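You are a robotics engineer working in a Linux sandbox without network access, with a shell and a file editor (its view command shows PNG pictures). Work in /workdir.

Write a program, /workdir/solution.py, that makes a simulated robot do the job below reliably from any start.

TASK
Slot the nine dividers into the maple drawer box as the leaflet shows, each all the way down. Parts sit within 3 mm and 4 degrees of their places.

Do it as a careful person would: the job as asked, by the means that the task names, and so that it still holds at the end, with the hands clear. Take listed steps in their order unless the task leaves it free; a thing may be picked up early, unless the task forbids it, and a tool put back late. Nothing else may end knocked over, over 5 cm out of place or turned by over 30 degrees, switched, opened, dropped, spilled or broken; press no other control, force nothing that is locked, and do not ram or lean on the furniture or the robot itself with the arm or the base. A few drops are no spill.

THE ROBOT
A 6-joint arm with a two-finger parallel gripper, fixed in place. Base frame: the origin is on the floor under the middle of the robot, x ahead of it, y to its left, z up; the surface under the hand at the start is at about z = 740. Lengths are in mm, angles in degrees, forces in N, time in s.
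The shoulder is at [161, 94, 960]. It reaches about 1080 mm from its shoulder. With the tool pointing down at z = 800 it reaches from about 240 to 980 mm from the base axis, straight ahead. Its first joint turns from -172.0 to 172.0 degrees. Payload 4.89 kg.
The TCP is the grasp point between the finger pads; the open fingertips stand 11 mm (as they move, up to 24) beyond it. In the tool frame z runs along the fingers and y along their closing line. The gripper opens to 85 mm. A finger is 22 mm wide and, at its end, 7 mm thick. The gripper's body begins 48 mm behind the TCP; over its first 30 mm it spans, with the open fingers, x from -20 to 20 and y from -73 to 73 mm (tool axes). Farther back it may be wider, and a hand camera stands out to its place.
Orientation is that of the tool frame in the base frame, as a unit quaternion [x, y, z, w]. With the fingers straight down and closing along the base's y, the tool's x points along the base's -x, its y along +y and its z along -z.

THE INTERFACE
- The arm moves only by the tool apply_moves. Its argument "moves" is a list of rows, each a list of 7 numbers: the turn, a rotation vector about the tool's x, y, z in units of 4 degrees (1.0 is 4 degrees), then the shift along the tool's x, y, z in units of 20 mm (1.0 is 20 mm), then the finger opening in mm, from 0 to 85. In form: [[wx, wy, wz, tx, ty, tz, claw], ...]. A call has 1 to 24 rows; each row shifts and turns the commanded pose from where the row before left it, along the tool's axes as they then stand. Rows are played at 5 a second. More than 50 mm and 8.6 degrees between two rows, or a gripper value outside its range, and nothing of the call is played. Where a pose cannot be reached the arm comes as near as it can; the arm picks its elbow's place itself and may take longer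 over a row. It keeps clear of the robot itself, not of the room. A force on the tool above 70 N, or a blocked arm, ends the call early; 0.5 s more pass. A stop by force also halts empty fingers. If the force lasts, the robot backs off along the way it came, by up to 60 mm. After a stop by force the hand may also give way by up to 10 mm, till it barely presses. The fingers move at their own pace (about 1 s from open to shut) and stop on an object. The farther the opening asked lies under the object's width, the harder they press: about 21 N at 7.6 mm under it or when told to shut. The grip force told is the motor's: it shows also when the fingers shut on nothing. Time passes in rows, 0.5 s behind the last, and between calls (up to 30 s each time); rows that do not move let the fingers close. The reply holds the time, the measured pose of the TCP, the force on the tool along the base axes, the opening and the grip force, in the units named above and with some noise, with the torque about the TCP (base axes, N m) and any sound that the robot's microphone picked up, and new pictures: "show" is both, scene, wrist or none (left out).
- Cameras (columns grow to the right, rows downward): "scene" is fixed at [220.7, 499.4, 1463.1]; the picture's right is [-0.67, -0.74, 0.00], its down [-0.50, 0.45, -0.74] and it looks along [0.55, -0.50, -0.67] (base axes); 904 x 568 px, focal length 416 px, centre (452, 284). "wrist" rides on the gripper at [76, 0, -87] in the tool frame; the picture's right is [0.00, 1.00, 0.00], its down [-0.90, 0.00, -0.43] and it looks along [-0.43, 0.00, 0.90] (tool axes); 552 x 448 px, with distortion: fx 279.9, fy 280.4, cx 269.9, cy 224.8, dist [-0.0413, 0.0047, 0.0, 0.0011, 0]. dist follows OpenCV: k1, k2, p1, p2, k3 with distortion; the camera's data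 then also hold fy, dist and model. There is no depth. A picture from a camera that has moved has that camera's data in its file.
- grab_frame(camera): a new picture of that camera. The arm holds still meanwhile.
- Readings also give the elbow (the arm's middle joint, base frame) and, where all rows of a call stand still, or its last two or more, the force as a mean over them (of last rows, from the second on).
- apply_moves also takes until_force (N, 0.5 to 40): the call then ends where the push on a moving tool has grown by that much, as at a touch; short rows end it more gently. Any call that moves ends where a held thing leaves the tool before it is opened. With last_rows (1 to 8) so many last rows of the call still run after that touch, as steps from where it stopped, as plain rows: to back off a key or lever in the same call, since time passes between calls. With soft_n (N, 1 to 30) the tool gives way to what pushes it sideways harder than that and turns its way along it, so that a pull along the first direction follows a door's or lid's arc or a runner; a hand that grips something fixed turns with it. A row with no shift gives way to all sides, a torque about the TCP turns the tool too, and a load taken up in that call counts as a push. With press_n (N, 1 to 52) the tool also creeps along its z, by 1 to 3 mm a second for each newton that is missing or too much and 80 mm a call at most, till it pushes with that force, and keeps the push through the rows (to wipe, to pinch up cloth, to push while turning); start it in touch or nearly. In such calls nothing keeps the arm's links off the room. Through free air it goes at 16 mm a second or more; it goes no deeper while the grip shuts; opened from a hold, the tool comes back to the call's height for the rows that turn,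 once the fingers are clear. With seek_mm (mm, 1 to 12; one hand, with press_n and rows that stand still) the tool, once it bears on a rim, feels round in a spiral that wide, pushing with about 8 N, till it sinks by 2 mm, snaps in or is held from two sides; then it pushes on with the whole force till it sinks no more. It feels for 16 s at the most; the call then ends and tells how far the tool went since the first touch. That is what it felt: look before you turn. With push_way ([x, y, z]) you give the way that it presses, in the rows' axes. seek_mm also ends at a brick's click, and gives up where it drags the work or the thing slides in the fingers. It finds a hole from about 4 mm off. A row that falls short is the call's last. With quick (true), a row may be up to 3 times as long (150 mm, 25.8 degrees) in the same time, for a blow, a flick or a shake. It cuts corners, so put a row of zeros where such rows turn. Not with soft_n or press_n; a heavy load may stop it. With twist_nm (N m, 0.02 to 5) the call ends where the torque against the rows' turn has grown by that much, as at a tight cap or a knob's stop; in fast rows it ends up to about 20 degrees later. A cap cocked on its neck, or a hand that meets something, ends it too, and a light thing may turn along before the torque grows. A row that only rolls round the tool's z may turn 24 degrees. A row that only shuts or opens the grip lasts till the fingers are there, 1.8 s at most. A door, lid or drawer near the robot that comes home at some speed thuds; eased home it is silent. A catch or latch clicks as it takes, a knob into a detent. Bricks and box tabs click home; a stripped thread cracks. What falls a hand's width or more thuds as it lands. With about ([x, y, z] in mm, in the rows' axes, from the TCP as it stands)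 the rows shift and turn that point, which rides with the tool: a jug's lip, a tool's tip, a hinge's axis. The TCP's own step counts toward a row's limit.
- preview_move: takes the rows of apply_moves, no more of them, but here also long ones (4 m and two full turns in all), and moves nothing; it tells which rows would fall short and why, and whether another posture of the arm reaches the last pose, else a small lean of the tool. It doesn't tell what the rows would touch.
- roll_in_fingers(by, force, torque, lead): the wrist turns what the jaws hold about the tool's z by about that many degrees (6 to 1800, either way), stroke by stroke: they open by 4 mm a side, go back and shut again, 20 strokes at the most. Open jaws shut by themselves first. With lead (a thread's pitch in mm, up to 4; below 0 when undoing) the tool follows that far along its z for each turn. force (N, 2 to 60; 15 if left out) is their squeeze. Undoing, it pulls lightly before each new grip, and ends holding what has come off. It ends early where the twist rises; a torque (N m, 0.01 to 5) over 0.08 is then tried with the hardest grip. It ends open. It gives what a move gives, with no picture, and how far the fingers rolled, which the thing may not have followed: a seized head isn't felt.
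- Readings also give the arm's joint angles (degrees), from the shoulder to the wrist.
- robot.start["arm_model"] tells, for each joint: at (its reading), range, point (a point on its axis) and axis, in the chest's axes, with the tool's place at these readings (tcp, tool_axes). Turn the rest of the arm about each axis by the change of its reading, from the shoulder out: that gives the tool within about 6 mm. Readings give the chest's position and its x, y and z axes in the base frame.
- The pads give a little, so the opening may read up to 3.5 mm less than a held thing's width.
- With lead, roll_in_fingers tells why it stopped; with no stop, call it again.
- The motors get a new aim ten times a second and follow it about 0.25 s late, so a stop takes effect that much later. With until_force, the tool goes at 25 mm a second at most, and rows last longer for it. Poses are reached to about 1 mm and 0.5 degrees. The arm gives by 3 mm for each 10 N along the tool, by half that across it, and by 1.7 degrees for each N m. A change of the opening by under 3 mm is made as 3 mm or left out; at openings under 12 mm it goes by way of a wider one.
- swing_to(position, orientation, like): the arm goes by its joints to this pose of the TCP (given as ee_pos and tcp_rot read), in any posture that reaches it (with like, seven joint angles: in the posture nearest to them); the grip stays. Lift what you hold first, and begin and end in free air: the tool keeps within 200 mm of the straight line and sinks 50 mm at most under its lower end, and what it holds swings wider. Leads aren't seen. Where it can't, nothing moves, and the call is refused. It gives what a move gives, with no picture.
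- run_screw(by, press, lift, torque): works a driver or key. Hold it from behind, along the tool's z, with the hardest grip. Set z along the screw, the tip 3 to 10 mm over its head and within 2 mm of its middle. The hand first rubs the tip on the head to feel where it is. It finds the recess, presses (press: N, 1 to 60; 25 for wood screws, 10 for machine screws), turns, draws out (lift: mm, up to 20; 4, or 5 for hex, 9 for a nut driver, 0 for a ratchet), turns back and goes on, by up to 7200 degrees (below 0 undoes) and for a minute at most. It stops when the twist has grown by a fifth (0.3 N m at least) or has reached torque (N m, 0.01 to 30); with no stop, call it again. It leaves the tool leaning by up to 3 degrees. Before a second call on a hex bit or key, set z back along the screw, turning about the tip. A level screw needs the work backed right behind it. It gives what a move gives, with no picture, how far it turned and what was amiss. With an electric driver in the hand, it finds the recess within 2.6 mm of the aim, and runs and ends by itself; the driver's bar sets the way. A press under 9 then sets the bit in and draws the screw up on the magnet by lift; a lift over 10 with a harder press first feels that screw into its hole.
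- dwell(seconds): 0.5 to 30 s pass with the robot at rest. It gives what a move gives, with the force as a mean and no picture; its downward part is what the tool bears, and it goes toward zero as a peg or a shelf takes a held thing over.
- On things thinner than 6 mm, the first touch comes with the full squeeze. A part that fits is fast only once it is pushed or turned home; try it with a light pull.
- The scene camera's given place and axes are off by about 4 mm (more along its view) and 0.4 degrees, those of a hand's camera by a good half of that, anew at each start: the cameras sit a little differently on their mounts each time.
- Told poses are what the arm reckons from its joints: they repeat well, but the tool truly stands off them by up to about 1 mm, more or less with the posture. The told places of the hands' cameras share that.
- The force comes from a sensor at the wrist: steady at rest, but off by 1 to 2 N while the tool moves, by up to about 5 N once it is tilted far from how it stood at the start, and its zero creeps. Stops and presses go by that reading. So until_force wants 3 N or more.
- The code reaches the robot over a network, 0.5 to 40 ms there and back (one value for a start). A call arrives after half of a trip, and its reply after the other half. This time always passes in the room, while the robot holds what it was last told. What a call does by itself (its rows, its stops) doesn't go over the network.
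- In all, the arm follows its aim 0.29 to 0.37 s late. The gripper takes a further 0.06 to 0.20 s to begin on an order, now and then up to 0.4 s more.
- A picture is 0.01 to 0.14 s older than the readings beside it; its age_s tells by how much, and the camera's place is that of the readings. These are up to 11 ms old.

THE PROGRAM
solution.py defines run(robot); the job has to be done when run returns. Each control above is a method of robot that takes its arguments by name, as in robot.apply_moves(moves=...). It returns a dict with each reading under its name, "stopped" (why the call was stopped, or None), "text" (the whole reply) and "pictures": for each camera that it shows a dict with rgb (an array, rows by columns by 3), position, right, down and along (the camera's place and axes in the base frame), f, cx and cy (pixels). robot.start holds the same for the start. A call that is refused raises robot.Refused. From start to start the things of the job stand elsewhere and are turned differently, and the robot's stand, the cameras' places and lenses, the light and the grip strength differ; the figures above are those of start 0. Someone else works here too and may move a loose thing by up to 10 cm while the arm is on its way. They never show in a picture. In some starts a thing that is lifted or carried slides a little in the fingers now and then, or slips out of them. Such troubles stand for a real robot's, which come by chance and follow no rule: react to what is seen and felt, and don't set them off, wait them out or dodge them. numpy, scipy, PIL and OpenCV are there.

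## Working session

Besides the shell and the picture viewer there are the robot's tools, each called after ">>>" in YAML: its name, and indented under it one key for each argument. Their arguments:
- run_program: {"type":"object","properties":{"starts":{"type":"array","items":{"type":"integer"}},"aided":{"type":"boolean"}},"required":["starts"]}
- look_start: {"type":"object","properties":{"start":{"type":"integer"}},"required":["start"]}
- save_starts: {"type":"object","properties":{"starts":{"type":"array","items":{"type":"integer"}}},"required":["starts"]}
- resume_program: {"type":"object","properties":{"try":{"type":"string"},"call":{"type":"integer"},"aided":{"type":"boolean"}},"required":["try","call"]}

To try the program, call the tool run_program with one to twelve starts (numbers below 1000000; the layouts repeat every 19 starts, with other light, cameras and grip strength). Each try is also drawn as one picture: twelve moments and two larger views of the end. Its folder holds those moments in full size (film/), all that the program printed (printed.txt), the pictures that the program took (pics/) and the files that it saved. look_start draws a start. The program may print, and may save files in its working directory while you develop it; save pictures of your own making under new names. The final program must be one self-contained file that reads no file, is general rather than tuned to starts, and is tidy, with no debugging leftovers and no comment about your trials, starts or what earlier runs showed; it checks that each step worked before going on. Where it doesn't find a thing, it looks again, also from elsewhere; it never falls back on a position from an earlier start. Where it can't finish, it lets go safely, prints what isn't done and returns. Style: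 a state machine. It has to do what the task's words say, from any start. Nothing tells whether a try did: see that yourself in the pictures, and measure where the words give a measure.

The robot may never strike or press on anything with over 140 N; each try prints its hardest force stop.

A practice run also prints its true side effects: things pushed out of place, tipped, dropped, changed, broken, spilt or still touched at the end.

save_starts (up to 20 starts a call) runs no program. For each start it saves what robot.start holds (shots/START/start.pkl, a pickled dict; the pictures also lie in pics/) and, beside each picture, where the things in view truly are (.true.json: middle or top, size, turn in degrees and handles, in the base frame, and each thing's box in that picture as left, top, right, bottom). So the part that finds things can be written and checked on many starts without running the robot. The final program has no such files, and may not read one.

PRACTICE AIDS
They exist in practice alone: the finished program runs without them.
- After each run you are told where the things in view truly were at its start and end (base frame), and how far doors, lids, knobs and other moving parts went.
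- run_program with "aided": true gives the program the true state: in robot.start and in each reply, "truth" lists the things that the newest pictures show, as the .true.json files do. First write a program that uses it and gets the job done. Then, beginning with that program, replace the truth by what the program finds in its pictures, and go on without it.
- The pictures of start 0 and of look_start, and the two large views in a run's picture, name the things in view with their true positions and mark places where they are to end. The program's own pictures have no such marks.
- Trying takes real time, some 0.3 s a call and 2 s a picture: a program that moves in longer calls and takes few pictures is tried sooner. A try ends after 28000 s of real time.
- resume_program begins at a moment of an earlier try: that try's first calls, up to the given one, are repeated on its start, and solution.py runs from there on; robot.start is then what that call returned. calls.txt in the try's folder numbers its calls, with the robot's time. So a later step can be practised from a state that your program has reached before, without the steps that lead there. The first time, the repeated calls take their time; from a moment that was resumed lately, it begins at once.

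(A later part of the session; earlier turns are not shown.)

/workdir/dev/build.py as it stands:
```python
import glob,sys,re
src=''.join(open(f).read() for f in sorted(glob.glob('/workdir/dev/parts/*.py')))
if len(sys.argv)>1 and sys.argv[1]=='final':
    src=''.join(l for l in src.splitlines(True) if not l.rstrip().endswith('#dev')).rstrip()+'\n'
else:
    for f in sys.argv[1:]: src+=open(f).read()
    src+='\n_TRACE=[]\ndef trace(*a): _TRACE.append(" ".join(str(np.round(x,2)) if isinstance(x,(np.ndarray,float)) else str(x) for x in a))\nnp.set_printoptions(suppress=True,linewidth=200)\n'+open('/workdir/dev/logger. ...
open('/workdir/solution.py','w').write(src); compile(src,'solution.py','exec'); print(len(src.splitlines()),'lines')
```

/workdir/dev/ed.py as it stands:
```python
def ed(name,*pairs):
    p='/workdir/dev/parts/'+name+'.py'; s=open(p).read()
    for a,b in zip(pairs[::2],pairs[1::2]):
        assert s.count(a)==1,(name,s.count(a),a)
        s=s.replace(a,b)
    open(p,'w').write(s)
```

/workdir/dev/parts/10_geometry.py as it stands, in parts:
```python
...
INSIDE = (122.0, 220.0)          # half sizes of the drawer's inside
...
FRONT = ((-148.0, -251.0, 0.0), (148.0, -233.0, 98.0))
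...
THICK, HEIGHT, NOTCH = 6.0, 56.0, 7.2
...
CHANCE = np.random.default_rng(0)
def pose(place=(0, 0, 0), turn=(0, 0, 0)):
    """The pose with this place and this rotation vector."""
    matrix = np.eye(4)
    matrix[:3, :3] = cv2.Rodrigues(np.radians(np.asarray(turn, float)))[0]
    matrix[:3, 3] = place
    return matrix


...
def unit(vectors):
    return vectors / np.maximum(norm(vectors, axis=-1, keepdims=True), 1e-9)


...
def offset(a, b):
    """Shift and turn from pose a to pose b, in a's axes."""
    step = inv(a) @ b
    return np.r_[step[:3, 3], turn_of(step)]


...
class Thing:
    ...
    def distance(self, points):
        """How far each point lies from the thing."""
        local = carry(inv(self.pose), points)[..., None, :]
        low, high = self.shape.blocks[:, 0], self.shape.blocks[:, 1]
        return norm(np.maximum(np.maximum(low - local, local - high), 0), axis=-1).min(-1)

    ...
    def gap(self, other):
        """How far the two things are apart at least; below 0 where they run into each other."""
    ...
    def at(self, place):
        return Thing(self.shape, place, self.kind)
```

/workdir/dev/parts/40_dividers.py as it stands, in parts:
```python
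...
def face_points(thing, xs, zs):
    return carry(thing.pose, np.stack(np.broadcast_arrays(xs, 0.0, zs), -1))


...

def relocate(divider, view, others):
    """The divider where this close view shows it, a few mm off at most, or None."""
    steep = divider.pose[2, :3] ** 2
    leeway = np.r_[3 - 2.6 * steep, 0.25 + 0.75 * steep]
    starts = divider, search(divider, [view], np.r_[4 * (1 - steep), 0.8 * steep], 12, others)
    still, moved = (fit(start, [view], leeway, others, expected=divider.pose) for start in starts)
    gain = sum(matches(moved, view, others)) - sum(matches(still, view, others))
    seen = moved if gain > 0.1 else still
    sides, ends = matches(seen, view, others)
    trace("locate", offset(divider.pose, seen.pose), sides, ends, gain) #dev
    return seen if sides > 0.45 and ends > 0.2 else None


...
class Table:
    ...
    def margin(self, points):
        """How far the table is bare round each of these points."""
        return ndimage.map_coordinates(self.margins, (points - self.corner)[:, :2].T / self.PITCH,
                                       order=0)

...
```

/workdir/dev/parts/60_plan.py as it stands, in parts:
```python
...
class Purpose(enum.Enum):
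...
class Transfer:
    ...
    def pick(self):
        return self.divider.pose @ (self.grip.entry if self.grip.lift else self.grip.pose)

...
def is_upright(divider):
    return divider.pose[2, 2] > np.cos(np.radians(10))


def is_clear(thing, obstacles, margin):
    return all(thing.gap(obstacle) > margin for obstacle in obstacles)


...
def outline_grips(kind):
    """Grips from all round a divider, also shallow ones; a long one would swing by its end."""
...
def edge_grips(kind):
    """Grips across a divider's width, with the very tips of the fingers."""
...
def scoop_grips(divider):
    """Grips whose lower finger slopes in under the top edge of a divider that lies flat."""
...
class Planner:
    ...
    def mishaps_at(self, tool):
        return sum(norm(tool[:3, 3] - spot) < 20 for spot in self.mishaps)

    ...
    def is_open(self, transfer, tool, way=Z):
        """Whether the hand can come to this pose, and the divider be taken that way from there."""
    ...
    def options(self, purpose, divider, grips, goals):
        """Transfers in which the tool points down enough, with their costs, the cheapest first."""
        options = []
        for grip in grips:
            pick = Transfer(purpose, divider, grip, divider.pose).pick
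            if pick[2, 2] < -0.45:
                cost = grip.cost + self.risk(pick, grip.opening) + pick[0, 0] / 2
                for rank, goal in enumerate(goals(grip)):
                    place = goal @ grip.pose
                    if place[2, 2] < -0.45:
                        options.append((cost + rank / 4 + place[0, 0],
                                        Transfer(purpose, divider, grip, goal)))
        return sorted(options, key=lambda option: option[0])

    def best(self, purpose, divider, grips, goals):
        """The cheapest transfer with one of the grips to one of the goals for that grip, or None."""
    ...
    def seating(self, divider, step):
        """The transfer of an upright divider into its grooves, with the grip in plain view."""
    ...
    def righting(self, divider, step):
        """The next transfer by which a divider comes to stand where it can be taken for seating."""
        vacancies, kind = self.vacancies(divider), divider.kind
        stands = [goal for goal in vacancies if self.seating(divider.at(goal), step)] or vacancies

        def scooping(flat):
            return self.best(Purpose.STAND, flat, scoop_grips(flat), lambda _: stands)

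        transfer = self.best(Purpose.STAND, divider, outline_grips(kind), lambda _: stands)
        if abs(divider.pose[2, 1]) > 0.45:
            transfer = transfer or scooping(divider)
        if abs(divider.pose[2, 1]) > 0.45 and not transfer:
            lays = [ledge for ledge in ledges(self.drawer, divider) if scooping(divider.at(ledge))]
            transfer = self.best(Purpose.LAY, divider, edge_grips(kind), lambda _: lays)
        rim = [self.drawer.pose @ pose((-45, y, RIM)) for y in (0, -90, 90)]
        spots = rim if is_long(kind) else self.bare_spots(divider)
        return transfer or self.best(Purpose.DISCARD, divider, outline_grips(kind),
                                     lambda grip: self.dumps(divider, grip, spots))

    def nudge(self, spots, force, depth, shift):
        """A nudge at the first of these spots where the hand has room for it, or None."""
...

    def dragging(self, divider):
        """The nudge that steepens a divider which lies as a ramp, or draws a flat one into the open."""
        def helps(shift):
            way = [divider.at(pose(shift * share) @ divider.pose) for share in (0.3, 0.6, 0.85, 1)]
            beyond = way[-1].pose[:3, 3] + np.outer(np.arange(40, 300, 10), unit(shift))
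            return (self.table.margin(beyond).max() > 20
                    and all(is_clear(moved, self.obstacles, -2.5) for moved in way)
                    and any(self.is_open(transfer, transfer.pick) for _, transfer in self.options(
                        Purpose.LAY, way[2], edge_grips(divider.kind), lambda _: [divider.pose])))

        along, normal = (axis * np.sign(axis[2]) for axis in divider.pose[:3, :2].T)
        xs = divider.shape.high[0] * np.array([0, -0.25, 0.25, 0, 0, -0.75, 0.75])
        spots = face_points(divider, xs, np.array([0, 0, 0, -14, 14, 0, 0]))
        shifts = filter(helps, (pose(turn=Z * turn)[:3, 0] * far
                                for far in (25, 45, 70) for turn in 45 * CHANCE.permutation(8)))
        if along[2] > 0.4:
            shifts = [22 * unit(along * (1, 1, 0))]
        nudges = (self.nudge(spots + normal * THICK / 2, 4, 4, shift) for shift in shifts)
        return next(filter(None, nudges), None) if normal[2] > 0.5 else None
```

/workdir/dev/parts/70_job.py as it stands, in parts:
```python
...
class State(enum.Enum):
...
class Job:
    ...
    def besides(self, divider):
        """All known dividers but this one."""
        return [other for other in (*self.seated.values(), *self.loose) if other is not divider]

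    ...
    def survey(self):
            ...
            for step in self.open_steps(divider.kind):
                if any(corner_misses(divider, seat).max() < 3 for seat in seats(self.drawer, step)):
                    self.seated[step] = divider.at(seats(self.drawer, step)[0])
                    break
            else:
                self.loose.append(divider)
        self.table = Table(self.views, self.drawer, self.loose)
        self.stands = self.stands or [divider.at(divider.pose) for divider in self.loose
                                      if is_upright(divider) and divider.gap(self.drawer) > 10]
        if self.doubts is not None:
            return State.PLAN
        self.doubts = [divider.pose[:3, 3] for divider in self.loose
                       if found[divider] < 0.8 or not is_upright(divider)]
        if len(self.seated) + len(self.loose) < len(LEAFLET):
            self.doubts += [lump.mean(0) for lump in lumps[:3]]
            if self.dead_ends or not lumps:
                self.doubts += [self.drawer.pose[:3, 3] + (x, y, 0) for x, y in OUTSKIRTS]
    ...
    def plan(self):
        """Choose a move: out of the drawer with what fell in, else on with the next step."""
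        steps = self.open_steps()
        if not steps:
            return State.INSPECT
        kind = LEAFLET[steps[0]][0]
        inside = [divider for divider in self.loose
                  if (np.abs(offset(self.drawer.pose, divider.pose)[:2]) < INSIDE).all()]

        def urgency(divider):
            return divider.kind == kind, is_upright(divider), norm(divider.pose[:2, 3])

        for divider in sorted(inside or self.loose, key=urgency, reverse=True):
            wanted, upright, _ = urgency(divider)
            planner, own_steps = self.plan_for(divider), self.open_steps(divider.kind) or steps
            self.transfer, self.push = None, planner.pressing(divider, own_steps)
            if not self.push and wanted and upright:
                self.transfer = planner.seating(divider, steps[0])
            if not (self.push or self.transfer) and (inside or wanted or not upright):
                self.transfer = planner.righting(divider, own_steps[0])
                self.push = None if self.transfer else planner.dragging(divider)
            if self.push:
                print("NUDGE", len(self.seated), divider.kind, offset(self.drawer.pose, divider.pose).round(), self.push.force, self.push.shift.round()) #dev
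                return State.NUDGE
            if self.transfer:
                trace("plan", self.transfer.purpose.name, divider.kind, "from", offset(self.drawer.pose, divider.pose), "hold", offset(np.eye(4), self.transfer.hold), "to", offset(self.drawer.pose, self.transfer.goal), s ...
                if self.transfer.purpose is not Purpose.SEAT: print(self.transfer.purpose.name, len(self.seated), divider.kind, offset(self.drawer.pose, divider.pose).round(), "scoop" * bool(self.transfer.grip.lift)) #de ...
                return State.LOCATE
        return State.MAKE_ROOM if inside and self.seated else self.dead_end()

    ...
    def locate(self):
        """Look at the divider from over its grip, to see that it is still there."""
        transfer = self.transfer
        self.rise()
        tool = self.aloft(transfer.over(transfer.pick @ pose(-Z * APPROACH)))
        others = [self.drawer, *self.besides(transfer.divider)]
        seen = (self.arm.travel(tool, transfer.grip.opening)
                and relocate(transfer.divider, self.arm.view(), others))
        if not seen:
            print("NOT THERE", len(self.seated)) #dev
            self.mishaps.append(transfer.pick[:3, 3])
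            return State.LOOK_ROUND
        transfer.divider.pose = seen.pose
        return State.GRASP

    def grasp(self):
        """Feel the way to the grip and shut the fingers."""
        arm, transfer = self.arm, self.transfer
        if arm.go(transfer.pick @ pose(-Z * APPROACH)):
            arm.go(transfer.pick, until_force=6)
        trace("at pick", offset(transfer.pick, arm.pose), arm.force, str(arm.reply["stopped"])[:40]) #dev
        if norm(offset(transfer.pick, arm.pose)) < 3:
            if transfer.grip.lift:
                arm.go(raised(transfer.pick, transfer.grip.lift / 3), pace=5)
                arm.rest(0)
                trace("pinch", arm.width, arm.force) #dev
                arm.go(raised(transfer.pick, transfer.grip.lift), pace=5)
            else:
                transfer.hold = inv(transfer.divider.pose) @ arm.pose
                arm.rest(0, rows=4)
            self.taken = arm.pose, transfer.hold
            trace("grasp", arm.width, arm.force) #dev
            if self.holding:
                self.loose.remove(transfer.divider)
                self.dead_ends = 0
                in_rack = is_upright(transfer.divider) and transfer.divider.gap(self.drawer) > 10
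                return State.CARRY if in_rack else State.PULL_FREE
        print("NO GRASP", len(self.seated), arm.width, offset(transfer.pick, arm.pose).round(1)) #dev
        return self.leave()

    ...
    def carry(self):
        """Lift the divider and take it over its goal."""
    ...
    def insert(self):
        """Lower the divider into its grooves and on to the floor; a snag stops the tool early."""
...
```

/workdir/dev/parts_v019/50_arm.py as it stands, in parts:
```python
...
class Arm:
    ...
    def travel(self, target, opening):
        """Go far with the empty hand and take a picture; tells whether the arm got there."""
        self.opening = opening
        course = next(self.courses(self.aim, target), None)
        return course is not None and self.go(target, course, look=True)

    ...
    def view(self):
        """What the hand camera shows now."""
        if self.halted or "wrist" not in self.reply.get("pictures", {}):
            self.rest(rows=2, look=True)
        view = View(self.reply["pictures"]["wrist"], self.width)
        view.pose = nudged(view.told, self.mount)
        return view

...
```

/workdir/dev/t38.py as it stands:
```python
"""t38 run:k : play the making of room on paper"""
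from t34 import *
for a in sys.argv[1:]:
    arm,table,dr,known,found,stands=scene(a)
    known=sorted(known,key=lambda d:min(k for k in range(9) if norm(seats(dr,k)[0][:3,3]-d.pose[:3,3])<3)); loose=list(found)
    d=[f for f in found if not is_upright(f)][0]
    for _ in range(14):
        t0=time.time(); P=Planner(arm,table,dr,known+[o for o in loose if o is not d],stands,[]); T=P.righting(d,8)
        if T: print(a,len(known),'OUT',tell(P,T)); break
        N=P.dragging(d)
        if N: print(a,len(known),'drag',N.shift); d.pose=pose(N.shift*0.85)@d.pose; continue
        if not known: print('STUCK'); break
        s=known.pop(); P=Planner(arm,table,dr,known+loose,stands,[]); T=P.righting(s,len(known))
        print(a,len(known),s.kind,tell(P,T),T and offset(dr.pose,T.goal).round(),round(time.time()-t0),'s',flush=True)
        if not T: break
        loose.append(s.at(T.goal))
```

View /workdir/v/t.png

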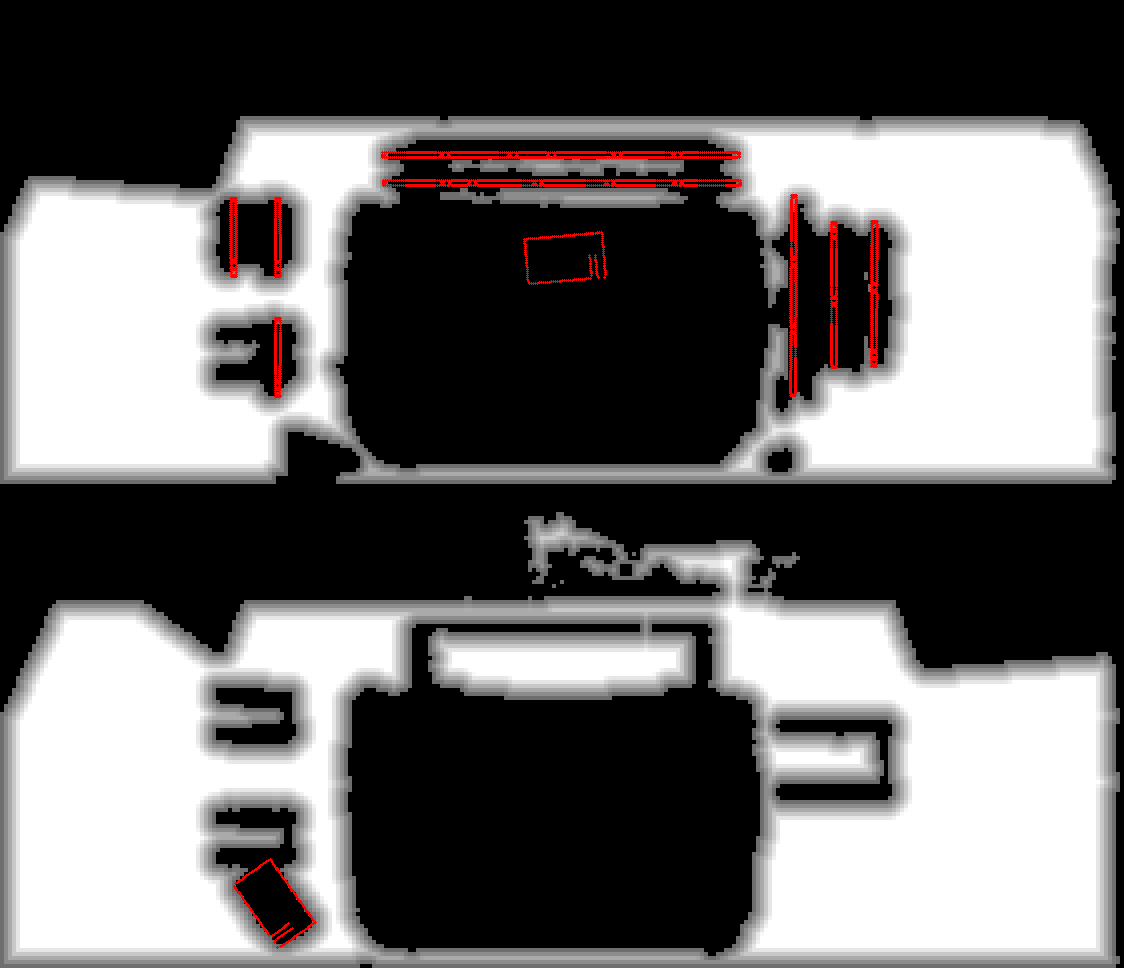

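```bash
cd /workdir && export OMP_NUM_THREADS=1 OPENBLAS_NUM_THREADS=1 && cp -r dev/parts dev/parts_v021 && python3 - <<'EOF'
import sys; sys.path.insert(0,'dev')
from ed import ed
ed('40_dividers',
'''def relocate(divider, view, others):
    """The divider where this close view shows it, a few mm off at most, or None."""
    steep = divider.pose[2, :3] ** 2
''','''def relocate(divider, view, drawer, dividers):
    """The divider where this close view shows it, a few mm off at most, or None."""
    steep, others = divider.pose[2, :3] ** 2, [drawer, *dividers]
''',
'''    return seen if sides > 0.45 and ends > 0.2 else None
''','''    in_grooves = divider.gap(drawer) < -1
    return seen if sides > 0.45 and (ends > 0.2 or in_grooves) else None
''')
ed('60_plan',
'''def is_clear(thing, obstacles, margin):''','''def stands_free(divider, drawer):
    return is_upright(divider) and divider.gap(drawer) > 10


def lies_in(divider, drawer):
    """Whether the divider is in the drawer or on top of it."""
    x, y = offset(drawer.pose, divider.pose)[:2]
    return abs(x) < INSIDE[0] and FRONT[0][1] < y < INSIDE[1]


def is_clear(thing, obstacles, margin):''',
'''            if pick[2, 2] < -0.45:
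                cost''','''            if pick[2, 2] < -0.45 and self.mishaps_at(pick) < 3:
                cost''',
'''        stands = [goal for goal in vacancies if self.seating(divider.at(goal), step)] or vacancies

        def scooping(flat):
            return self.best(Purpose.STAND, flat, scoop_grips(flat), lambda _: stands)

        transfer = self.best(Purpose.STAND, divider, outline_grips(kind), lambda _: stands)
        if abs''','''        stands = [goal for goal in vacancies if self.seating(divider.at(goal), step)]
        if stands_free(divider, self.drawer):
            return self.best(Purpose.STAND, divider, outline_grips(kind), lambda _: stands)
        stands = stands or vacancies

        def scooping(flat):
            return self.best(Purpose.STAND, flat, scoop_grips(flat), lambda _: stands)

        transfer = self.best(Purpose.STAND, divider, outline_grips(kind), lambda _: stands)
        if abs''')
s=open('dev/parts/60_plan.py').read()
i=s.index('    def dragging(self, divider):')
s=s[:i]+'''    def drag_cost(self, divider, shift):
        """What speaks against this drag of a flat divider; infinite where no grip follows it."""
        way = [divider.at(pose(shift * share) @ divider.pose) for share in (0.3, 0.6, 0.85, 1)]
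        beyond = way[-1].pose[:3, 3] + np.outer(np.arange(40, 300, 10), unit(shift))
        stays_up = lies_in(divider, self.drawer) or self.table.margin(beyond).max() > 20
        if not (stays_up and all(is_clear(moved, self.obstacles, -2.5) for moved in way)):
            return np.inf
        outline = carry(way[-1].pose, divider.shape.points)
        blocked = np.mean((divider.distance(outline) > 12) & (self.table.margin(outline) == 0))
        grips = self.options(Purpose.LAY, way[2], edge_grips(divider.kind), lambda _: [divider.pose])
        grip = next((cost for cost, taking in grips if self.is_open(taking, taking.pick)), np.inf)
        return grip + 40 * blocked + norm(shift) / 10 + CHANCE.uniform(0, 5)

    def dragging(self, divider):
        """The nudge that steepens a divider which lies as a ramp, or draws a flat one into the open."""
        along, normal = (axis * np.sign(axis[2]) for axis in divider.pose[:3, :2].T)
        if normal[2] < 0.5:
            return None
        shifts = [22 * unit(along * (1, 1, 0))]
        if along[2] < 0.4:
            shifts = [pose(turn=Z * turn)[:3, 0] * far
                      for far in (25, 45, 70) for turn in range(0, 360, 45)]
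            costs = [self.drag_cost(divider, shift) for shift in shifts]
            shifts = [shifts[rank] for rank in np.argsort(costs) if costs[rank] < np.inf]
        xs = divider.shape.high[0] * np.array([0, -0.25, 0.25, 0, 0, -0.75, 0.75])
        spots = face_points(divider, xs, np.array([0, 0, 0, -14, 14, 0, 0])) + normal * THICK / 2
        return next(filter(None, (self.nudge(spots, 4, 4, shift) for shift in shifts)), None)


'''
open('dev/parts/60_plan.py','w').write(s)
ed('70_job',
'''                                      if is_upright(divider) and divider.gap(self.drawer) > 10]''','''                                      if stands_free(divider, self.drawer)]''',
'''        inside = [divider for divider in self.loose
                  if (np.abs(offset(self.drawer.pose, divider.pose)[:2]) < INSIDE).all()]
''','''        inside = [divider for divider in self.loose if lies_in(divider, self.drawer)]
''',
'''        others = [self.drawer, *self.besides(transfer.divider)]
        seen = (self.arm.travel(tool, transfer.grip.opening)
                and relocate(transfer.divider, self.arm.view(), others))
''','''        seen = self.arm.travel(tool, transfer.grip.opening) and relocate(
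            transfer.divider, self.arm.view(), self.drawer, self.besides(transfer.divider))
''',
'''                in_rack = is_upright(transfer.divider) and transfer.divider.gap(self.drawer) > 10
                return State.CARRY if in_rack else State.PULL_FREE
''','''                return State.CARRY if stands_free(transfer.divider, self.drawer) else State.PULL_FREE
''')
EOF
timeout 550 python3 dev/t38.py 021_start602:-1 021_start701:-1; ls v/scene_*
```

```text
021_start602:-1 0 drag [45.  0.  0.]
021_start602:-1 0 OUT LAY0/0/b28/85,0/118/r60
021_start701:-1 8 OUT LAY-50/30/b28/-35,0/94/r10
v/scene_019_start502_8.pkl
v/scene_019_start506_11.pkl
v/scene_019_start509_24.pkl
v/scene_019_start510_13.pkl
v/scene_019_start512_6.pkl
v/scene_020_start602_-1.pkl
v/scene_020_start604_-1.pkl
v/scene_020_start607_-1.pkl
v/scene_021_start602_-1.pkl
v/scene_021_start701_-1.pkl
```

```bash
cd /workdir && export OMP_NUM_THREADS=1 OPENBLAS_NUM_THREADS=1 && (timeout 560 python3 dev/t38.py 019_start502:8 019_start506:11 019_start509:24 019_start510:13 019_start512:6 020_start602:-1 020_start604:-1 020_start607:-1 > v/a.txt 2>&1 &) ; timeout 560 python3 dev/t11.py 0 8 17 18 2>&1 | cut -c1-330; sleep 100; cat v/a.txt | cut -c1-150
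```

```text
0 [735. 110.] SEA-3/0/b10/0,0/118/r49 SEA-9/0/b10/180,0/118/r44 SEA-78/0/b10/0,0/94/r70 SEA-42/0/b10/0,0/94/r64 SEA42/0/b10/-180,0/94/r19 SEA0/0/b10/0,0/118/r62 SEA0/0/b10/0,0/118/r63 SEA0/0/b10/180,0/118/r35 SEA0/0/b10/180,0/118/r31 3.3
8 [885. 110.] SEA-3/0/b10/0,0/118/r59 SEA-9/0/b10/180,0/118/r30 SEA-78/0/b10/0,0/94/r53 SEA-30/7/b10/0,0/94/r27 SEA51/14/b10/-180,0/94/r11 SEA0/7/b10/0,0/118/r16 SEA12/7/b10/0,0/118/r21 SEA-9/-7/b10/180,0/118/r19 SEA-12/-7/b10/180,0/118/r23 8.5
17 [885.  60.] SEA-3/0/b10/0,0/118/r60 SEA-6/0/b10/180,0/118/r32 SEA-78/0/b10/0,0/94/r60 SEA-42/0/b10/0,0/94/r33 SEA-33/0/b10/-180,0/94/r9 SEA12/14/b10/0,0/118/r15 SEA0/7/b10/0,0/118/r18 SEA-12/-7/b10/180,0/118/r22 SEA-12/-7/b10/180,0/118/r24 7.8
18 [885. 160.] SEA-3/0/b10/0,0/118/r57 SEA-9/0/b10/180,0/118/r26 SEA-78/0/b10/0,0/94/r45 SEA-30/14/b10/0,0/94/r23 STA-60/0/b10/0,0/118/r21> SEA54/14/b10/180,0/118/r23 SEA12/7/b10/0,0/118/r20 SEA-6/0/b10/0,0/118/r20 SEA0/-7/b10/180,0/118/r20 SEA-12/-7/b10/180,0/118/r20 28.9
019_start502:8 8 OUT STA40/0/b10/9,0/118/r36
019_start506:11 8 OUT LAY45/-16/b28/0,0/118/r46
019_start509:24 7 OUT LAY-30/0/b28/-100,0/94/r32
019_start510:13 8 OUT STA-48/60/b28/150,0/118/r36
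019_start512:6 2 drag [-25.   0.   0.]
019_start512:6 2 OUT LAY90/0/b28/-0,0/94/r50
020_start602:-1 4 medium STA10/0/b10/0,0/94/r71 [ -35.  340.   33.    0.   -0. -180.] 4 s
020_start602:-1 3 medium STA10/0/b10/0,0/94/r63 [-35. 390.  33.  -0.  -0.   0.] 3 s
020_start602:-1 2 full STA0/0/b10/0,0/94/r72 [-35. 290.  33.  -0.  -0.   0.] 3 s
020_start602:-1 1 second long STA0/0/b10/180,0/118/r36 [-209.    0.   33.   -0.   -0.  -90.] 4 s
020_start602:-1 0 first long STA0/0/b10/-0,0/118/r41 [-173.    0.   33.   -0.    0.   90.] 4 s
020_start602:-1 0 drag [45.  0.  0.]
020_start602:-1 0 OUT LAY0/0/b28/89,0/94/r59
020_start604:-1 5 short STA0/0/b10/0,0/118/r49 [  45. -355.   33.   -0.   -0.    0.] 4 s
020_start604:-1 4 medium STA10/0/b10/0,0/94/r61 [ -35.  340.   33.    0.   -0. -180.] 5 s
020_start604:-1 3 medium STA10/0/b10/0,0/94/r48 [-35. 390.  33.  -0.  -0.   0.] 6 s
020_start604:-1 2 full STA0/0/b10/0,0/94/r65 [-35. 290.  33.  -0.  -0.   0.] 3 s
020_start604:-1 1 second long STA0/0/b10/-180,0/118/r49 [-209.    0.   33.    0.   -0.  -90.] 3 s
020_start604:-1 0 first long STA0/0/b10/-0,0/118/r55 [-173.    0.   33.   -0.   -0.   90.] 3 s
020_start604:-1 0 drag [45.  0.  0.]
020_start604:-1 0 OUT LAY0/0/b28/91,0/118/r72
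020_start607:-1 6 short STA0/0/b10/-0,130/94/r68 [-105. -410.   33.    0.   -0.   -0.] 12 s
020_start607:-1 5 short STA-10/0/b10/-0,0/118/r24 [  45. -355.   33.    0.   -0.   -0.] 16 s
```

```bash
cd /workdir && sleep 60; tail -5 v/a.txt | cut -c1-150; pkill -f t38.py; python3 dev/build.py dev/x_drop.py
```

```text
020_start604:-1 0 OUT LAY0/0/b28/91,0/118/r72
020_start607:-1 6 short STA0/0/b10/-0,130/94/r68 [-105. -410.   33.    0.   -0.   -0.] 12 s
020_start607:-1 5 short STA-10/0/b10/-0,0/118/r24 [  45. -355.   33.    0.   -0.   -0.] 16 s
020_start607:-1 4 medium STA10/0/b10/-0,0/118/r23 [ -10. -521.   28.   -0.   -0.  180.] 28 s
020_start607:-1 3 medium STA-50/0/b10/-0,0/94/r19 [-35. 340.  33.   0.  -0.  -0.] 43 s
2017 lines
```

>>> run_program:
  starts: [602,512,711,712,713,714,715,716,717,718]
  aided: true

```text
start 602: the program ran to its end; ended at 1186 s after 414 calls; force stops 0; side effects: none; picture: runs/022_start602/film.png
truly, at the start (base frame, mm): long divider middle [512.0, 110.0, 773.0], turned -90.0 degrees; long divider middle [476.0, 110.0, 773.0], turned 90.0 degrees; full cross divider middle [650.0, 400.0, 773.0], turned 0.0 degrees; medium cross divider middle [650.0, 450.0, 773.0], turned 0.0 degrees; medium cross divider middle [650.0, 500.0, 773.0], turned 0.0 degrees; short cross divider middle [580.0, -245.0, 773.0], turned 0.0 degrees; short cross divider middle [580.0, -300.0, 773.0], turned 0.0 degrees; short cross divider middle [730.0, -245.0, 773.0], turned 0.0 degrees; short cross divider middle [730.0, -300.0, 773.0], turned 0.0 degrees
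truly, at the end (base frame, mm): long divider middle [644.0, 110.0, 780.0], turned -90.0 degrees; long divider middle [727.0, 110.0, 780.0], turned -90.0 degrees; full cross divider middle [685.0, 254.0, 780.0], turned 0.0 degrees; medium cross divider middle [720.0, -35.0, 780.0], turned 180.0 degrees; medium cross divider middle [651.0, 170.0, 780.0], turned 0.0 degrees; short cross divider middle [762.0, 39.0, 780.0], turned 180.0 degrees; short cross divider middle [762.0, 122.0, 780.0], turned -180.0 degrees; short cross divider middle [609.0, -3.0, 780.0], turned 0.0 degrees; short cross divider middle [610.0, 80.0, 780.0], turned 0.0 degrees; maple drawer box middle [685.0, 82.0, 789.0], turned -90.0 degrees; leaflet middle [1043.0, 78.0, 873.0], turned -93.0 degrees
drops {0: ('carry', 0.3), 5: ('carry', 0.79)}
LOST 0 SEAT 83.0 [-60.  -4. 165.] None 0.0
LAY 0 first long [-79.  -0.  77.  72.  72.  67.] 
STAND 0 first long [ -50. -246.  101.   90.   -0.   -0.] scoop
LOST 5 SEAT 455.0 [-75. -29. 163.] None 0.0
MAKE ROOM 4 ('STAND', [-35.0, 340.0, 33.0, -0.0, 0.0, 180.0])
MAKE ROOM 3 ('STAND', [-35.0, 391.0, 33.0, -0.0, -0.0, -0.0])
MAKE ROOM 2 ('STAND', [-35.0, 290.0, 33.0, -0.0, -0.0, -0.0])
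MAKE ROOM 1 ('STAND', [-209.0, 0.0, 34.0, -0.0, -0.0, -90.0])
MAKE ROOM 0 ('STAND', [-173.0, 0.0, 34.0, -0.0, 0.0, 90.0])
NUDGE 0 short [-88.   6.  15. -68. -70.  71.] 4 [ 49. -49.   0.]
LAY 0 short [-41. -43.  15. -67. -71.  72.] 
STAND 0 short [ -50. -246.  101.    0. -127.  127.] scoop
SNAG 4 56.4
All nine dividers are seated.
cpu 195 MB 299

start 512: the program ran to its end; ended at 792 s after 246 calls; force stops 0; side effects: none; picture: runs/022_start512/film.png
truly, at the start (base frame, mm): long divider middle [712.0, 160.0, 773.0], turned -90.0 degrees; long divider middle [676.0, 160.0, 773.0], turned 90.0 degrees; full cross divider middle [850.0, 450.0, 773.0], turned 0.0 degrees; medium cross divider middle [850.0, 500.0, 773.0], turned 0.0 degrees; medium cross divider middle [850.0, 550.0, 773.0], turned 0.0 degrees; short cross divider middle [780.0, -195.0, 773.0], turned 0.0 degrees; short cross divider middle [780.0, -250.0, 773.0], turned 0.0 degrees; short cross divider middle [930.0, -195.0, 773.0], turned 0.0 degrees; short cross divider middle [930.0, -250.0, 773.0], turned 0.0 degrees
truly, at the end (base frame, mm): long divider middle [843.0, 160.0, 780.0], turned -90.0 degrees; long divider middle [927.0, 160.0, 780.0], turned -90.0 degrees; full cross divider middle [885.0, 305.0, 780.0], turned 0.0 degrees; medium cross divider middle [919.0, 15.0, 780.0], turned 180.0 degrees; medium cross divider middle [851.0, 220.0, 780.0], turned 0.0 degrees; short cross divider middle [962.0, 89.0, 780.0], turned -180.0 degrees; short cross divider middle [962.0, 171.0, 780.0], turned 180.0 degrees; short cross divider middle [809.0, 47.0, 780.0], turned 0.0 degrees; short cross divider middle [809.0, 129.0, 780.0], turned 0.0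 degrees; maple drawer box middle [885.0, 132.0, 789.0], turned -90.0 degrees; leaflet middle [1267.0, 204.0, 873.0], turned -86.0 degrees
drops {2: ('carry', 0.73)}
LOST 2 SEAT 156.1 [-79. 145. 141.] None 5.9
TAKE BACK 2
NUDGE 2 full [-29. 299.  25.   1. 126. 127.] 4 [-45.   0.   0.]
LAY 2 full [-54. 299.  25.   1. 127. 127.] 
STAND 2 full [ -50. -238.  101.   -0.  127.  127.] scoop
STAND 4 medium [-35. 340.  33.   0.   0.   1.] 
All nine dividers are seated.
cpu 178 MB 291

start 711: the program ran to its end; ended at 2043 s after 563 calls; force stops 0; side effects: none; picture: runs/022_start711/film.png
truly, at the start (base frame, mm): long divider middle [712.0, 110.0, 773.0], turned -90.0 degrees; long divider middle [676.0, 110.0, 773.0], turned 90.0 degrees; full cross divider middle [850.0, 400.0, 773.0], turned 0.0 degrees; medium cross divider middle [850.0, 450.0, 773.0], turned 0.0 degrees; medium cross divider middle [850.0, 500.0, 773.0], turned 0.0 degrees; short cross divider middle [780.0, -245.0, 773.0], turned 0.0 degrees; short cross divider middle [780.0, -300.0, 773.0], turned 0.0 degrees; short cross divider middle [930.0, -245.0, 773.0], turned 0.0 degrees; short cross divider middle [930.0, -300.0, 773.0], turned 0.0 degrees
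truly, at the end (base frame, mm): long divider middle [844.0, 110.0, 780.0], turned -90.0 degrees; long divider middle [927.0, 110.0, 780.0], turned -90.0 degrees; full cross divider middle [885.0, 255.0, 780.0], turned 0.0 degrees; medium cross divider middle [920.0, -36.0, 780.0], turned 180.0 degrees; medium cross divider middle [851.0, 170.0, 780.0], turned 0.0 degrees; short cross divider middle [962.0, 40.0, 780.0], turned -180.0 degrees; short cross divider middle [961.0, 121.0, 780.0], turned -180.0 degrees; short cross divider middle [809.0, -2.0, 780.0], turned 0.0 degrees; short cross divider middle [810.0, 80.0, 780.0], turned 0.0 degrees; maple drawer box middle [885.0, 82.0, 789.0], turned -90.0 degrees; leaflet middle [1179.0, 29.0, 873.0], turned -82.0 degrees
drops {0: ('align', 0.91), 2: ('carry', 0.97), 8: ('lift', 0.49)}
LET FALL at align 0
LOST 2 SEAT 208.4 [-79. 144. 140.] None 6.0
TAKE BACK 2
NUDGE 2 full [ -28.  313.   33.   -0.  -99. -150.] 4 [-70.   0.   0.]
NUDGE 2 full [ -29.  313.   32.   -0. -100. -150.] 4 [-45.   0.   0.]
NUDGE 2 full [ -29.  313.   32.   -0. -100. -150.] 4 [-70.   0.   0.]
NUDGE 2 full [-30. 313.  32.   0. 100. 150.] 4 [-45.   0.   0.]
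NUDGE 2 full [ -31.  313.   32.   -0. -100. -150.] 4 [-45.   0.   0.]
NUDGE 2 full [-31. 313.  32.  -0. 100. 150.] 4 [-45.   0.   0.]
NUDGE 2 full [-32. 313.  32.  -0. 100. 150.] 4 [-45.   0.   0.]
NUDGE 2 full [-43. 313.  32.  -0. 100. 150.] 4 [-45.   0.   0.]
NUDGE 2 full [-45. 313.  32. -68.  -0.  -0.] 4 [-70.   0.   0.]
LAY 2 full [-48. 313.  32.   0. 100. 150.] 
STAND 2 full [ -50. -238.  101.   -0.  127.  127.] scoop
SNAG 2 52.1
STAND 4 medium [-36. 342.  33.  -6.   0.  -0.] 
LOST 8 SEAT 1843.4 [-116. -355.  165.] None 0.0
LAY 8 short [-177. -427.    3.   66.  -72.  -73.] 
STAND 8 short [ -50. -246.  101.   90.    0.    0.] scoop
All nine dividers are seated.
cpu 518 MB 317

start 712: the program ran to its end; ended at 664 s after 246 calls; force stops 0; side effects: none; picture: runs/022_start712/film.png
truly, at the start (base frame, mm): long divider middle [612.0, 160.0, 773.0], turned -90.0 degrees; long divider middle [552.0, 142.0, 768.0], turned 90.0 degrees; full cross divider middle [750.0, 450.0, 773.0], turned 0.0 degrees; medium cross divider middle [750.0, 500.0, 773.0], turned 0.0 degrees; medium cross divider middle [750.0, 550.0, 773.0], turned 0.0 degrees; short cross divider middle [680.0, -195.0, 773.0], turned 0.0 degrees; short cross divider middle [680.0, -250.0, 773.0], turned 0.0 degrees; short cross divider middle [830.0, -195.0, 773.0], turned 0.0 degrees; short cross divider middle [830.0, -250.0, 773.0], turned 0.0 degrees; maple drawer box middle [785.0, 132.0, 789.0], turned -90.0 degrees
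truly, at the end (base frame, mm): long divider middle [744.0, 160.0, 780.0], turned -90.0 degrees; long divider middle [827.0, 160.0, 780.0], turned -90.0 degrees; full cross divider middle [786.0, 305.0, 780.0], turned 0.0 degrees; medium cross divider middle [820.0, 14.0, 780.0], turned -180.0 degrees; medium cross divider middle [750.0, 220.0, 780.0], turned 0.0 degrees; short cross divider middle [862.0, 172.0, 780.0], turned 180.0 degrees; short cross divider middle [862.0, 90.0, 780.0], turned 180.0 degrees; short cross divider middle [709.0, 48.0, 780.0], turned 0.0 degrees; short cross divider middle [710.0, 130.0, 780.0], turned 0.0 degrees; maple drawer box middle [785.0, 132.0, 789.0], turned -90.0 degrees; leaflet middle [1107.0, 41.0, 873.0], turned -103.0 degrees
drops {3: ('lift', 0.84), 4: ('lift', 0.81)}
LOST 3 SEAT 173.3 [-80. 391. 140.] None 0.0
LOST 4 SEAT 274.3 [ 11. 340. 140.] None 0.0
LOST 7 SEAT 436.9 [-102. -411.  165.] stopped in row 6: the held thi 0.0
LAY 8 short [ -44. -511.    3.   76.   59.   58.] 
STAND 8 short [ -50. -246.  101.   90.   -0.   -0.] scoop
All nine dividers are seated.
cpu 74 MB 297

start 713: the program ran to its end; ended at 1624 s after 573 calls; force stops 0; side effects: none; picture: runs/022_start713/film.png
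truly, at the start (base frame, mm): long divider middle [512.0, 110.0, 773.0], turned -90.0 degrees; long divider middle [476.0, 110.0, 773.0], turned 90.0 degrees; full cross divider middle [650.0, 400.0, 773.0], turned 0.0 degrees; medium cross divider middle [650.0, 450.0, 773.0], turned 0.0 degrees; medium cross divider middle [650.0, 500.0, 773.0], turned 0.0 degrees; short cross divider middle [580.0, -245.0, 773.0], turned 0.0 degrees; short cross divider middle [580.0, -300.0, 773.0], turned 0.0 degrees; short cross divider middle [730.0, -245.0, 773.0], turned 0.0 degrees; short cross divider middle [730.0, -300.0, 773.0], turned 0.0 degrees; maple drawer box middle [685.0, 82.0, 789.0], turned -90.0 degrees
truly, at the end (base frame, mm): long divider middle [644.0, 109.0, 780.0], turned -90.0 degrees; long divider middle [727.0, 109.0, 780.0], turned -90.0 degrees; full cross divider middle [685.0, 254.0, 780.0], turned 0.0 degrees; medium cross divider middle [720.0, -36.0, 780.0], turned -180.0 degrees; medium cross divider middle [651.0, 170.0, 780.0], turned 0.0 degrees; short cross divider middle [762.0, 39.0, 780.0], turned 180.0 degrees; short cross divider middle [609.0, 79.0, 780.0], turned 0.0 degrees; short cross divider middle [762.0, 121.0, 780.0], turned 180.0 degrees; short cross divider middle [609.0, -3.0, 780.0], turned 0.0 degrees; maple drawer box middle [685.0, 82.0, 789.0], turned -90.0 degrees; leaflet middle [973.0, 177.0, 873.0], turned -85.0 degrees
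drops {0: ('carry', 0.37), 3: ('carry', 0.21), 7: ('carry', 0.84)}
LOST 0 SEAT 79.5 [-41.  -4. 164.] None 0.0
LAY 0 first long [-43.  -7.  47.  68.  72.  59.] 
STAND 0 first long [ -50. -246.  101.   90.   -0.    0.] scoop
SNAG 1 52.7
LOST 3 SEAT 381.9 [-76. 246. 143.] None 0.0
LOST 5 SEAT 515.2 [  45. -410.  163.] stopped in row 6: the held thi 0.0
LOST 7 SEAT 654.4 [ 69.  -2. 164.] None 0.0
MAKE ROOM 6 ('STAND', [-105.0, -410.0, 33.0, -0.0, -0.0, -0.0])
MAKE ROOM 5 ('STAND', [45.0, -355.0, 33.0, -0.0, -0.0, -0.0])
MAKE ROOM 4 ('STAND', [-35.0, 340.0, 33.0, -0.0, 0.0, 180.0])
MAKE ROOM 3 ('STAND', [-35.0, 391.0, 33.0, -0.0, -0.0, -0.0])
MAKE ROOM 2 ('STAND', [-35.0, 290.0, 33.0, -0.0, -0.0, -0.0])
MAKE ROOM 1 ('STAND', [-209.0, 0.0, 33.0, -0.0, -0.0, -90.0])
MAKE ROOM 0 ('STAND', [-173.0, 0.0, 33.0, -0.0, 0.0, 90.0])
NUDGE 0 short [91. 20. 15. 70. 70. 69.] 4 [-70.   0.   0.]
LAY 0 short [24. 20. 15. 71. 69. 67.] 
NO GRASP 0 0.0 [ 0.7 -2.3 -8.9  0.5  0.   0.2]
LAY 0 short [ 8. 16. 15. 68. 73. 71.] 
STAND 0 short [ -50. -246.  101.   90.   -0.    0.] scoop
All nine dividers are seated.
cpu 258 MB 305

start 714: the program ran to its end; ended at 603 s after 217 calls; force stops 0; side effects: none; picture: runs/022_start714/film.png
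truly, at the start (base frame, mm): long divider middle [512.0, 110.0, 773.0], turned -90.0 degrees; long divider middle [476.0, 110.0, 773.0], turned 90.0 degrees; full cross divider middle [650.0, 400.0, 773.0], turned 0.0 degrees; medium cross divider middle [650.0, 450.0, 773.0], turned 0.0 degrees; medium cross divider middle [650.0, 500.0, 773.0], turned 0.0 degrees; short cross divider middle [580.0, -245.0, 773.0], turned 0.0 degrees; short cross divider middle [580.0, -300.0, 773.0], turned 0.0 degrees; short cross divider middle [730.0, -245.0, 773.0], turned 0.0 degrees; short cross divider middle [730.0, -300.0, 773.0], turned 0.0 degrees
truly, at the end (base frame, mm): long divider middle [643.0, 110.0, 780.0], turned -90.0 degrees; long divider middle [727.0, 110.0, 780.0], turned -90.0 degrees; full cross divider middle [685.0, 255.0, 780.0], turned 0.0 degrees; medium cross divider middle [719.0, -35.0, 780.0], turned 180.0 degrees; medium cross divider middle [650.0, 170.0, 780.0], turned 0.0 degrees; short cross divider middle [761.0, 39.0, 780.0], turned -180.0 degrees; short cross divider middle [761.0, 121.0, 780.0], turned 180.0 degrees; short cross divider middle [609.0, -2.0, 780.0], turned 0.0 degrees; short cross divider middle [609.0, 80.0, 780.0], turned 0.0 degrees; maple drawer box middle [685.0, 82.0, 789.0], turned -90.0 degrees; leaflet middle [1045.0, 190.0, 873.0], turned -93.0 degrees
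drops {0: ('carry', 0.78), 8: ('carry', 0.58)}
LOST 0 SEAT 83.6 [-42.  -3. 165.] None 0.0
LOST 8 SEAT 418.6 [  28. -146.  166.] None 0.0
LAY 8 short [   7. -179.   52.   98.  -12.   64.] 
STAND 8 short [ -50. -238.  101.    0. -127. -127.] scoop
All nine dividers are seated.
cpu 69 MB 291

start 715: the program ran to its end; ended at 1681 s after 491 calls; force stops 0; side effects: none; picture: runs/022_start715/film.png
truly, at the start (base frame, mm): long divider middle [562.0, 160.0, 773.0], turned -90.0 degrees; long divider middle [526.0, 160.0, 773.0], turned 90.0 degrees; full cross divider middle [700.0, 450.0, 773.0], turned 0.0 degrees; medium cross divider middle [700.0, 500.0, 773.0], turned 0.0 degrees; medium cross divider middle [700.0, 550.0, 773.0], turned 0.0 degrees; short cross divider middle [630.0, -195.0, 773.0], turned 0.0 degrees; short cross divider middle [630.0, -250.0, 773.0], turned 0.0 degrees; short cross divider middle [780.0, -195.0, 773.0], turned 0.0 degrees; short cross divider middle [780.0, -250.0, 773.0], turned 0.0 degrees
truly, at the end (base frame, mm): long divider middle [693.0, 160.0, 780.0], turned -90.0 degrees; long divider middle [777.0, 160.0, 780.0], turned -90.0 degrees; full cross divider middle [735.0, 306.0, 780.0], turned 0.0 degrees; medium cross divider middle [700.0, 221.0, 780.0], turned 0.0 degrees; medium cross divider middle [769.0, 15.0, 780.0], turned -180.0 degrees; short cross divider middle [812.0, 89.0, 780.0], turned -180.0 degrees; short cross divider middle [812.0, 172.0, 780.0], turned 180.0 degrees; short cross divider middle [659.0, 48.0, 780.0], turned 0.0 degrees; short cross divider middle [659.0, 130.0, 780.0], turned 0.0 degrees; maple drawer box middle [735.0, 132.0, 789.0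], turned -90.0 degrees
drops {3: ('carry', 0.15), 4: ('carry', 0.2), 7: ('align', 0.57)}
LOST 3 SEAT 174.6 [-81. 286. 142.] None 0.0
NUDGE 3 medium [-26. 313.  32. 109.   0.  -0.] 4 [-70.   0.   0.]
NUDGE 3 medium [-28. 313.  32. 110.   0.  -0.] 4 [-70.   0.   0.]
NUDGE 3 medium [-29. 313.  32. 109.   0.  -0.] 4 [-70.   0.   0.]
NUDGE 3 medium [-30. 313.  32. 110.   0.   0.] 4 [-70.   0.   0.]
NUDGE 3 medium [-34. 313.  32. 109.   0.  -0.] 4 [-70.   0.   0.]
NUDGE 3 medium [-35. 313.  32. 110.   0.  -0.] 4 [-70.   0.   0.]
NUDGE 3 medium [-37. 313.  32. 109.   0.  -0.] 4 [-70.   0.   0.]
LAY 4 medium [-40. 309.  24.  89.   0.   0.] 
STAND 4 medium [ -50. -246.  101.   90.   -0.   -0.] scoop
LOST 4 SEAT 1208.0 [  4. 227. 140.] None 0.0
NUDGE 4 medium [-14. 288.  25.  89.   7.   7.] 4 [49. 49.  0.]
LAY 4 medium [ 31. 328.  17.  89.  17.   3.] 
STAND 4 medium [ -50. -246.  101.   90.    0.    0.] scoop
LET FALL at align 7
All nine dividers are seated.
cpu 321 MB 332

start 716: the program ran to its end; ended at 712 s after 243 calls; force stops 0; side effects: none; picture: runs/022_start716/film.png
truly, at the start (base frame, mm): long divider middle [512.0, 110.0, 773.0], turned -90.0 degrees; long divider middle [476.0, 110.0, 773.0], turned 90.0 degrees; full cross divider middle [650.0, 400.0, 773.0], turned 0.0 degrees; medium cross divider middle [650.0, 450.0, 773.0], turned 0.0 degrees; medium cross divider middle [650.0, 500.0, 773.0], turned 0.0 degrees; short cross divider middle [580.0, -245.0, 773.0], turned 0.0 degrees; short cross divider middle [580.0, -300.0, 773.0], turned 0.0 degrees; short cross divider middle [730.0, -245.0, 773.0], turned 0.0 degrees; short cross divider middle [730.0, -300.0, 773.0], turned 0.0 degrees
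truly, at the end (base frame, mm): long divider middle [643.0, 111.0, 780.0], turned -90.0 degrees; long divider middle [727.0, 110.0, 780.0], turned -90.0 degrees; full cross divider middle [685.0, 255.0, 780.0], turned 0.0 degrees; medium cross divider middle [719.0, -34.0, 780.0], turned 180.0 degrees; medium cross divider middle [650.0, 170.0, 780.0], turned 0.0 degrees; short cross divider middle [762.0, 40.0, 780.0], turned -180.0 degrees; short cross divider middle [761.0, 122.0, 780.0], turned 180.0 degrees; short cross divider middle [609.0, -2.0, 780.0], turned 0.0 degrees; short cross divider middle [609.0, 80.0, 780.0], turned 0.0 degrees; maple drawer box middle [685.0, 82.0, 789.0], turned -90.0 degrees; leaflet middle [1043.0, 78.0, 873.0], turned -93.0 degrees
drops {0: ('carry', 0.33), 8: ('carry', 0.57)}
LOST 0 SEAT 82.8 [-61.  -3. 164.] None 0.0
STAND 0 first long [-88.  -0.  75.  69.  69.  69.] scoop
LOST 8 SEAT 520.5 [  22. -156.  163.] None 0.0
LAY 8 short [   1. -176.   49.  105.   30.   83.] 
STAND 8 short [ -50. -246.  101.   90.    0.   -0.] scoop
All nine dividers are seated.
cpu 123 MB 312

start 717: the program ran to its end; ended at 598 s after 207 calls; force stops 0; side effects: none; picture: runs/022_start717/film.png
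truly, at the start (base frame, mm): long divider middle [562.0, 60.0, 773.0], turned -90.0 degrees; long divider middle [526.0, 60.0, 773.0], turned 90.0 degrees; full cross divider middle [700.0, 350.0, 773.0], turned 0.0 degrees; medium cross divider middle [700.0, 400.0, 773.0], turned 0.0 degrees; medium cross divider middle [700.0, 450.0, 773.0], turned 0.0 degrees; short cross divider middle [630.0, -295.0, 773.0], turned 0.0 degrees; short cross divider middle [630.0, -350.0, 773.0], turned 0.0 degrees; short cross divider middle [780.0, -295.0, 773.0], turned 0.0 degrees; short cross divider middle [780.0, -350.0, 773.0], turned 0.0 degrees; maple drawer box middle [735.0, 32.0, 789.0], turned -90.0 degrees
truly, at the end (base frame, mm): long divider middle [694.0, 60.0, 780.0], turned -90.0 degrees; long divider middle [777.0, 60.0, 780.0], turned -90.0 degrees; full cross divider middle [735.0, 205.0, 780.0], turned 0.0 degrees; medium cross divider middle [770.0, -86.0, 780.0], turned 180.0 degrees; medium cross divider middle [701.0, 120.0, 780.0], turned 0.0 degrees; short cross divider middle [811.0, -10.0, 780.0], turned -180.0 degrees; short cross divider middle [811.0, 72.0, 780.0], turned -180.0 degrees; short cross divider middle [660.0, -53.0, 780.0], turned 0.0 degrees; short cross divider middle [658.0, 30.0, 780.0], turned 0.0 degrees; maple drawer box middle [735.0, 32.0, 789.0], turned -90.0 degrees; leaflet middle [1058.0, 167.0, 873.0], turned -98.0 degrees
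drops {0: ('carry', 0.82), 7: ('align', 0.57)}
LOST 0 SEAT 99.6 [-42.  -2. 165.] None 0.0
LET FALL at align 7
STAND 7 short [  70.   12.   59.  -43.    0. -174.] 
All nine dividers are seated.
cpu 80 MB 306

start 718: the program ran to its end; ended at 1039 s after 337 calls; force stops 0; side effects: none; picture: runs/022_start718/film.png
truly, at the start (base frame, mm): long divider middle [612.0, 60.0, 773.0], turned -90.0 degrees; long divider middle [576.0, 60.0, 773.0], turned 90.0 degrees; full cross divider middle [750.0, 350.0, 773.0], turned 0.0 degrees; medium cross divider middle [750.0, 400.0, 773.0], turned 0.0 degrees; medium cross divider middle [750.0, 450.0, 773.0], turned 0.0 degrees; short cross divider middle [680.0, -295.0, 773.0], turned 0.0 degrees; short cross divider middle [680.0, -350.0, 773.0], turned 0.0 degrees; short cross divider middle [830.0, -295.0, 773.0], turned 0.0 degrees; short cross divider middle [830.0, -350.0, 773.0], turned 0.0 degrees
truly, at the end (base frame, mm): long divider middle [744.0, 60.0, 780.0], turned -90.0 degrees; long divider middle [828.0, 60.0, 780.0], turned -90.0 degrees; full cross divider middle [785.0, 205.0, 780.0], turned 0.0 degrees; medium cross divider middle [820.0, -85.0, 780.0], turned 180.0 degrees; medium cross divider middle [751.0, 120.0, 780.0], turned 0.0 degrees; short cross divider middle [862.0, -11.0, 780.0], turned 180.0 degrees; short cross divider middle [862.0, 71.0, 780.0], turned 180.0 degrees; short cross divider middle [709.0, -53.0, 780.0], turned 0.0 degrees; short cross divider middle [709.0, 30.0, 780.0], turned 0.0 degrees; maple drawer box middle [785.0, 32.0, 789.0], turned -90.0 degrees; leaflet middle [1116.0, 75.0, 873.0], turned -86.0 degrees
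drops {2: ('carry', 0.29), 7: ('carry', 0.98), 8: ('align', 0.94)}
LOST 2 SEAT 148.2 [-83. 165. 140.] None 0.0
NUDGE 2 full [ -21.  276.   25.    7. -122. -126.] 4 [-70.   0.   0.]
NUDGE 2 full [-58. 276.  25. -89.  -6.   6.] 4 [-25.   0.   0.]
NUDGE 2 full [-58. 276.  25. -89.  -6.   5.] 4 [-25.   0.   0.]
NUDGE 2 full [-58. 276.  25. -89.  -6.   5.] 4 [-70.   0.   0.]
LAY 2 full [-111.  277.   24.  -90.  -13.   -2.] 
STAND 2 full [ -50. -238.  101.  -90.   -0.    0.] scoop
SNAG 2 31.8
LOST 7 SEAT 894.8 [ 76.  12. 165.] None 0.0
LET FALL at align 8
All nine dividers are seated.
cpu 177 MB 314
```

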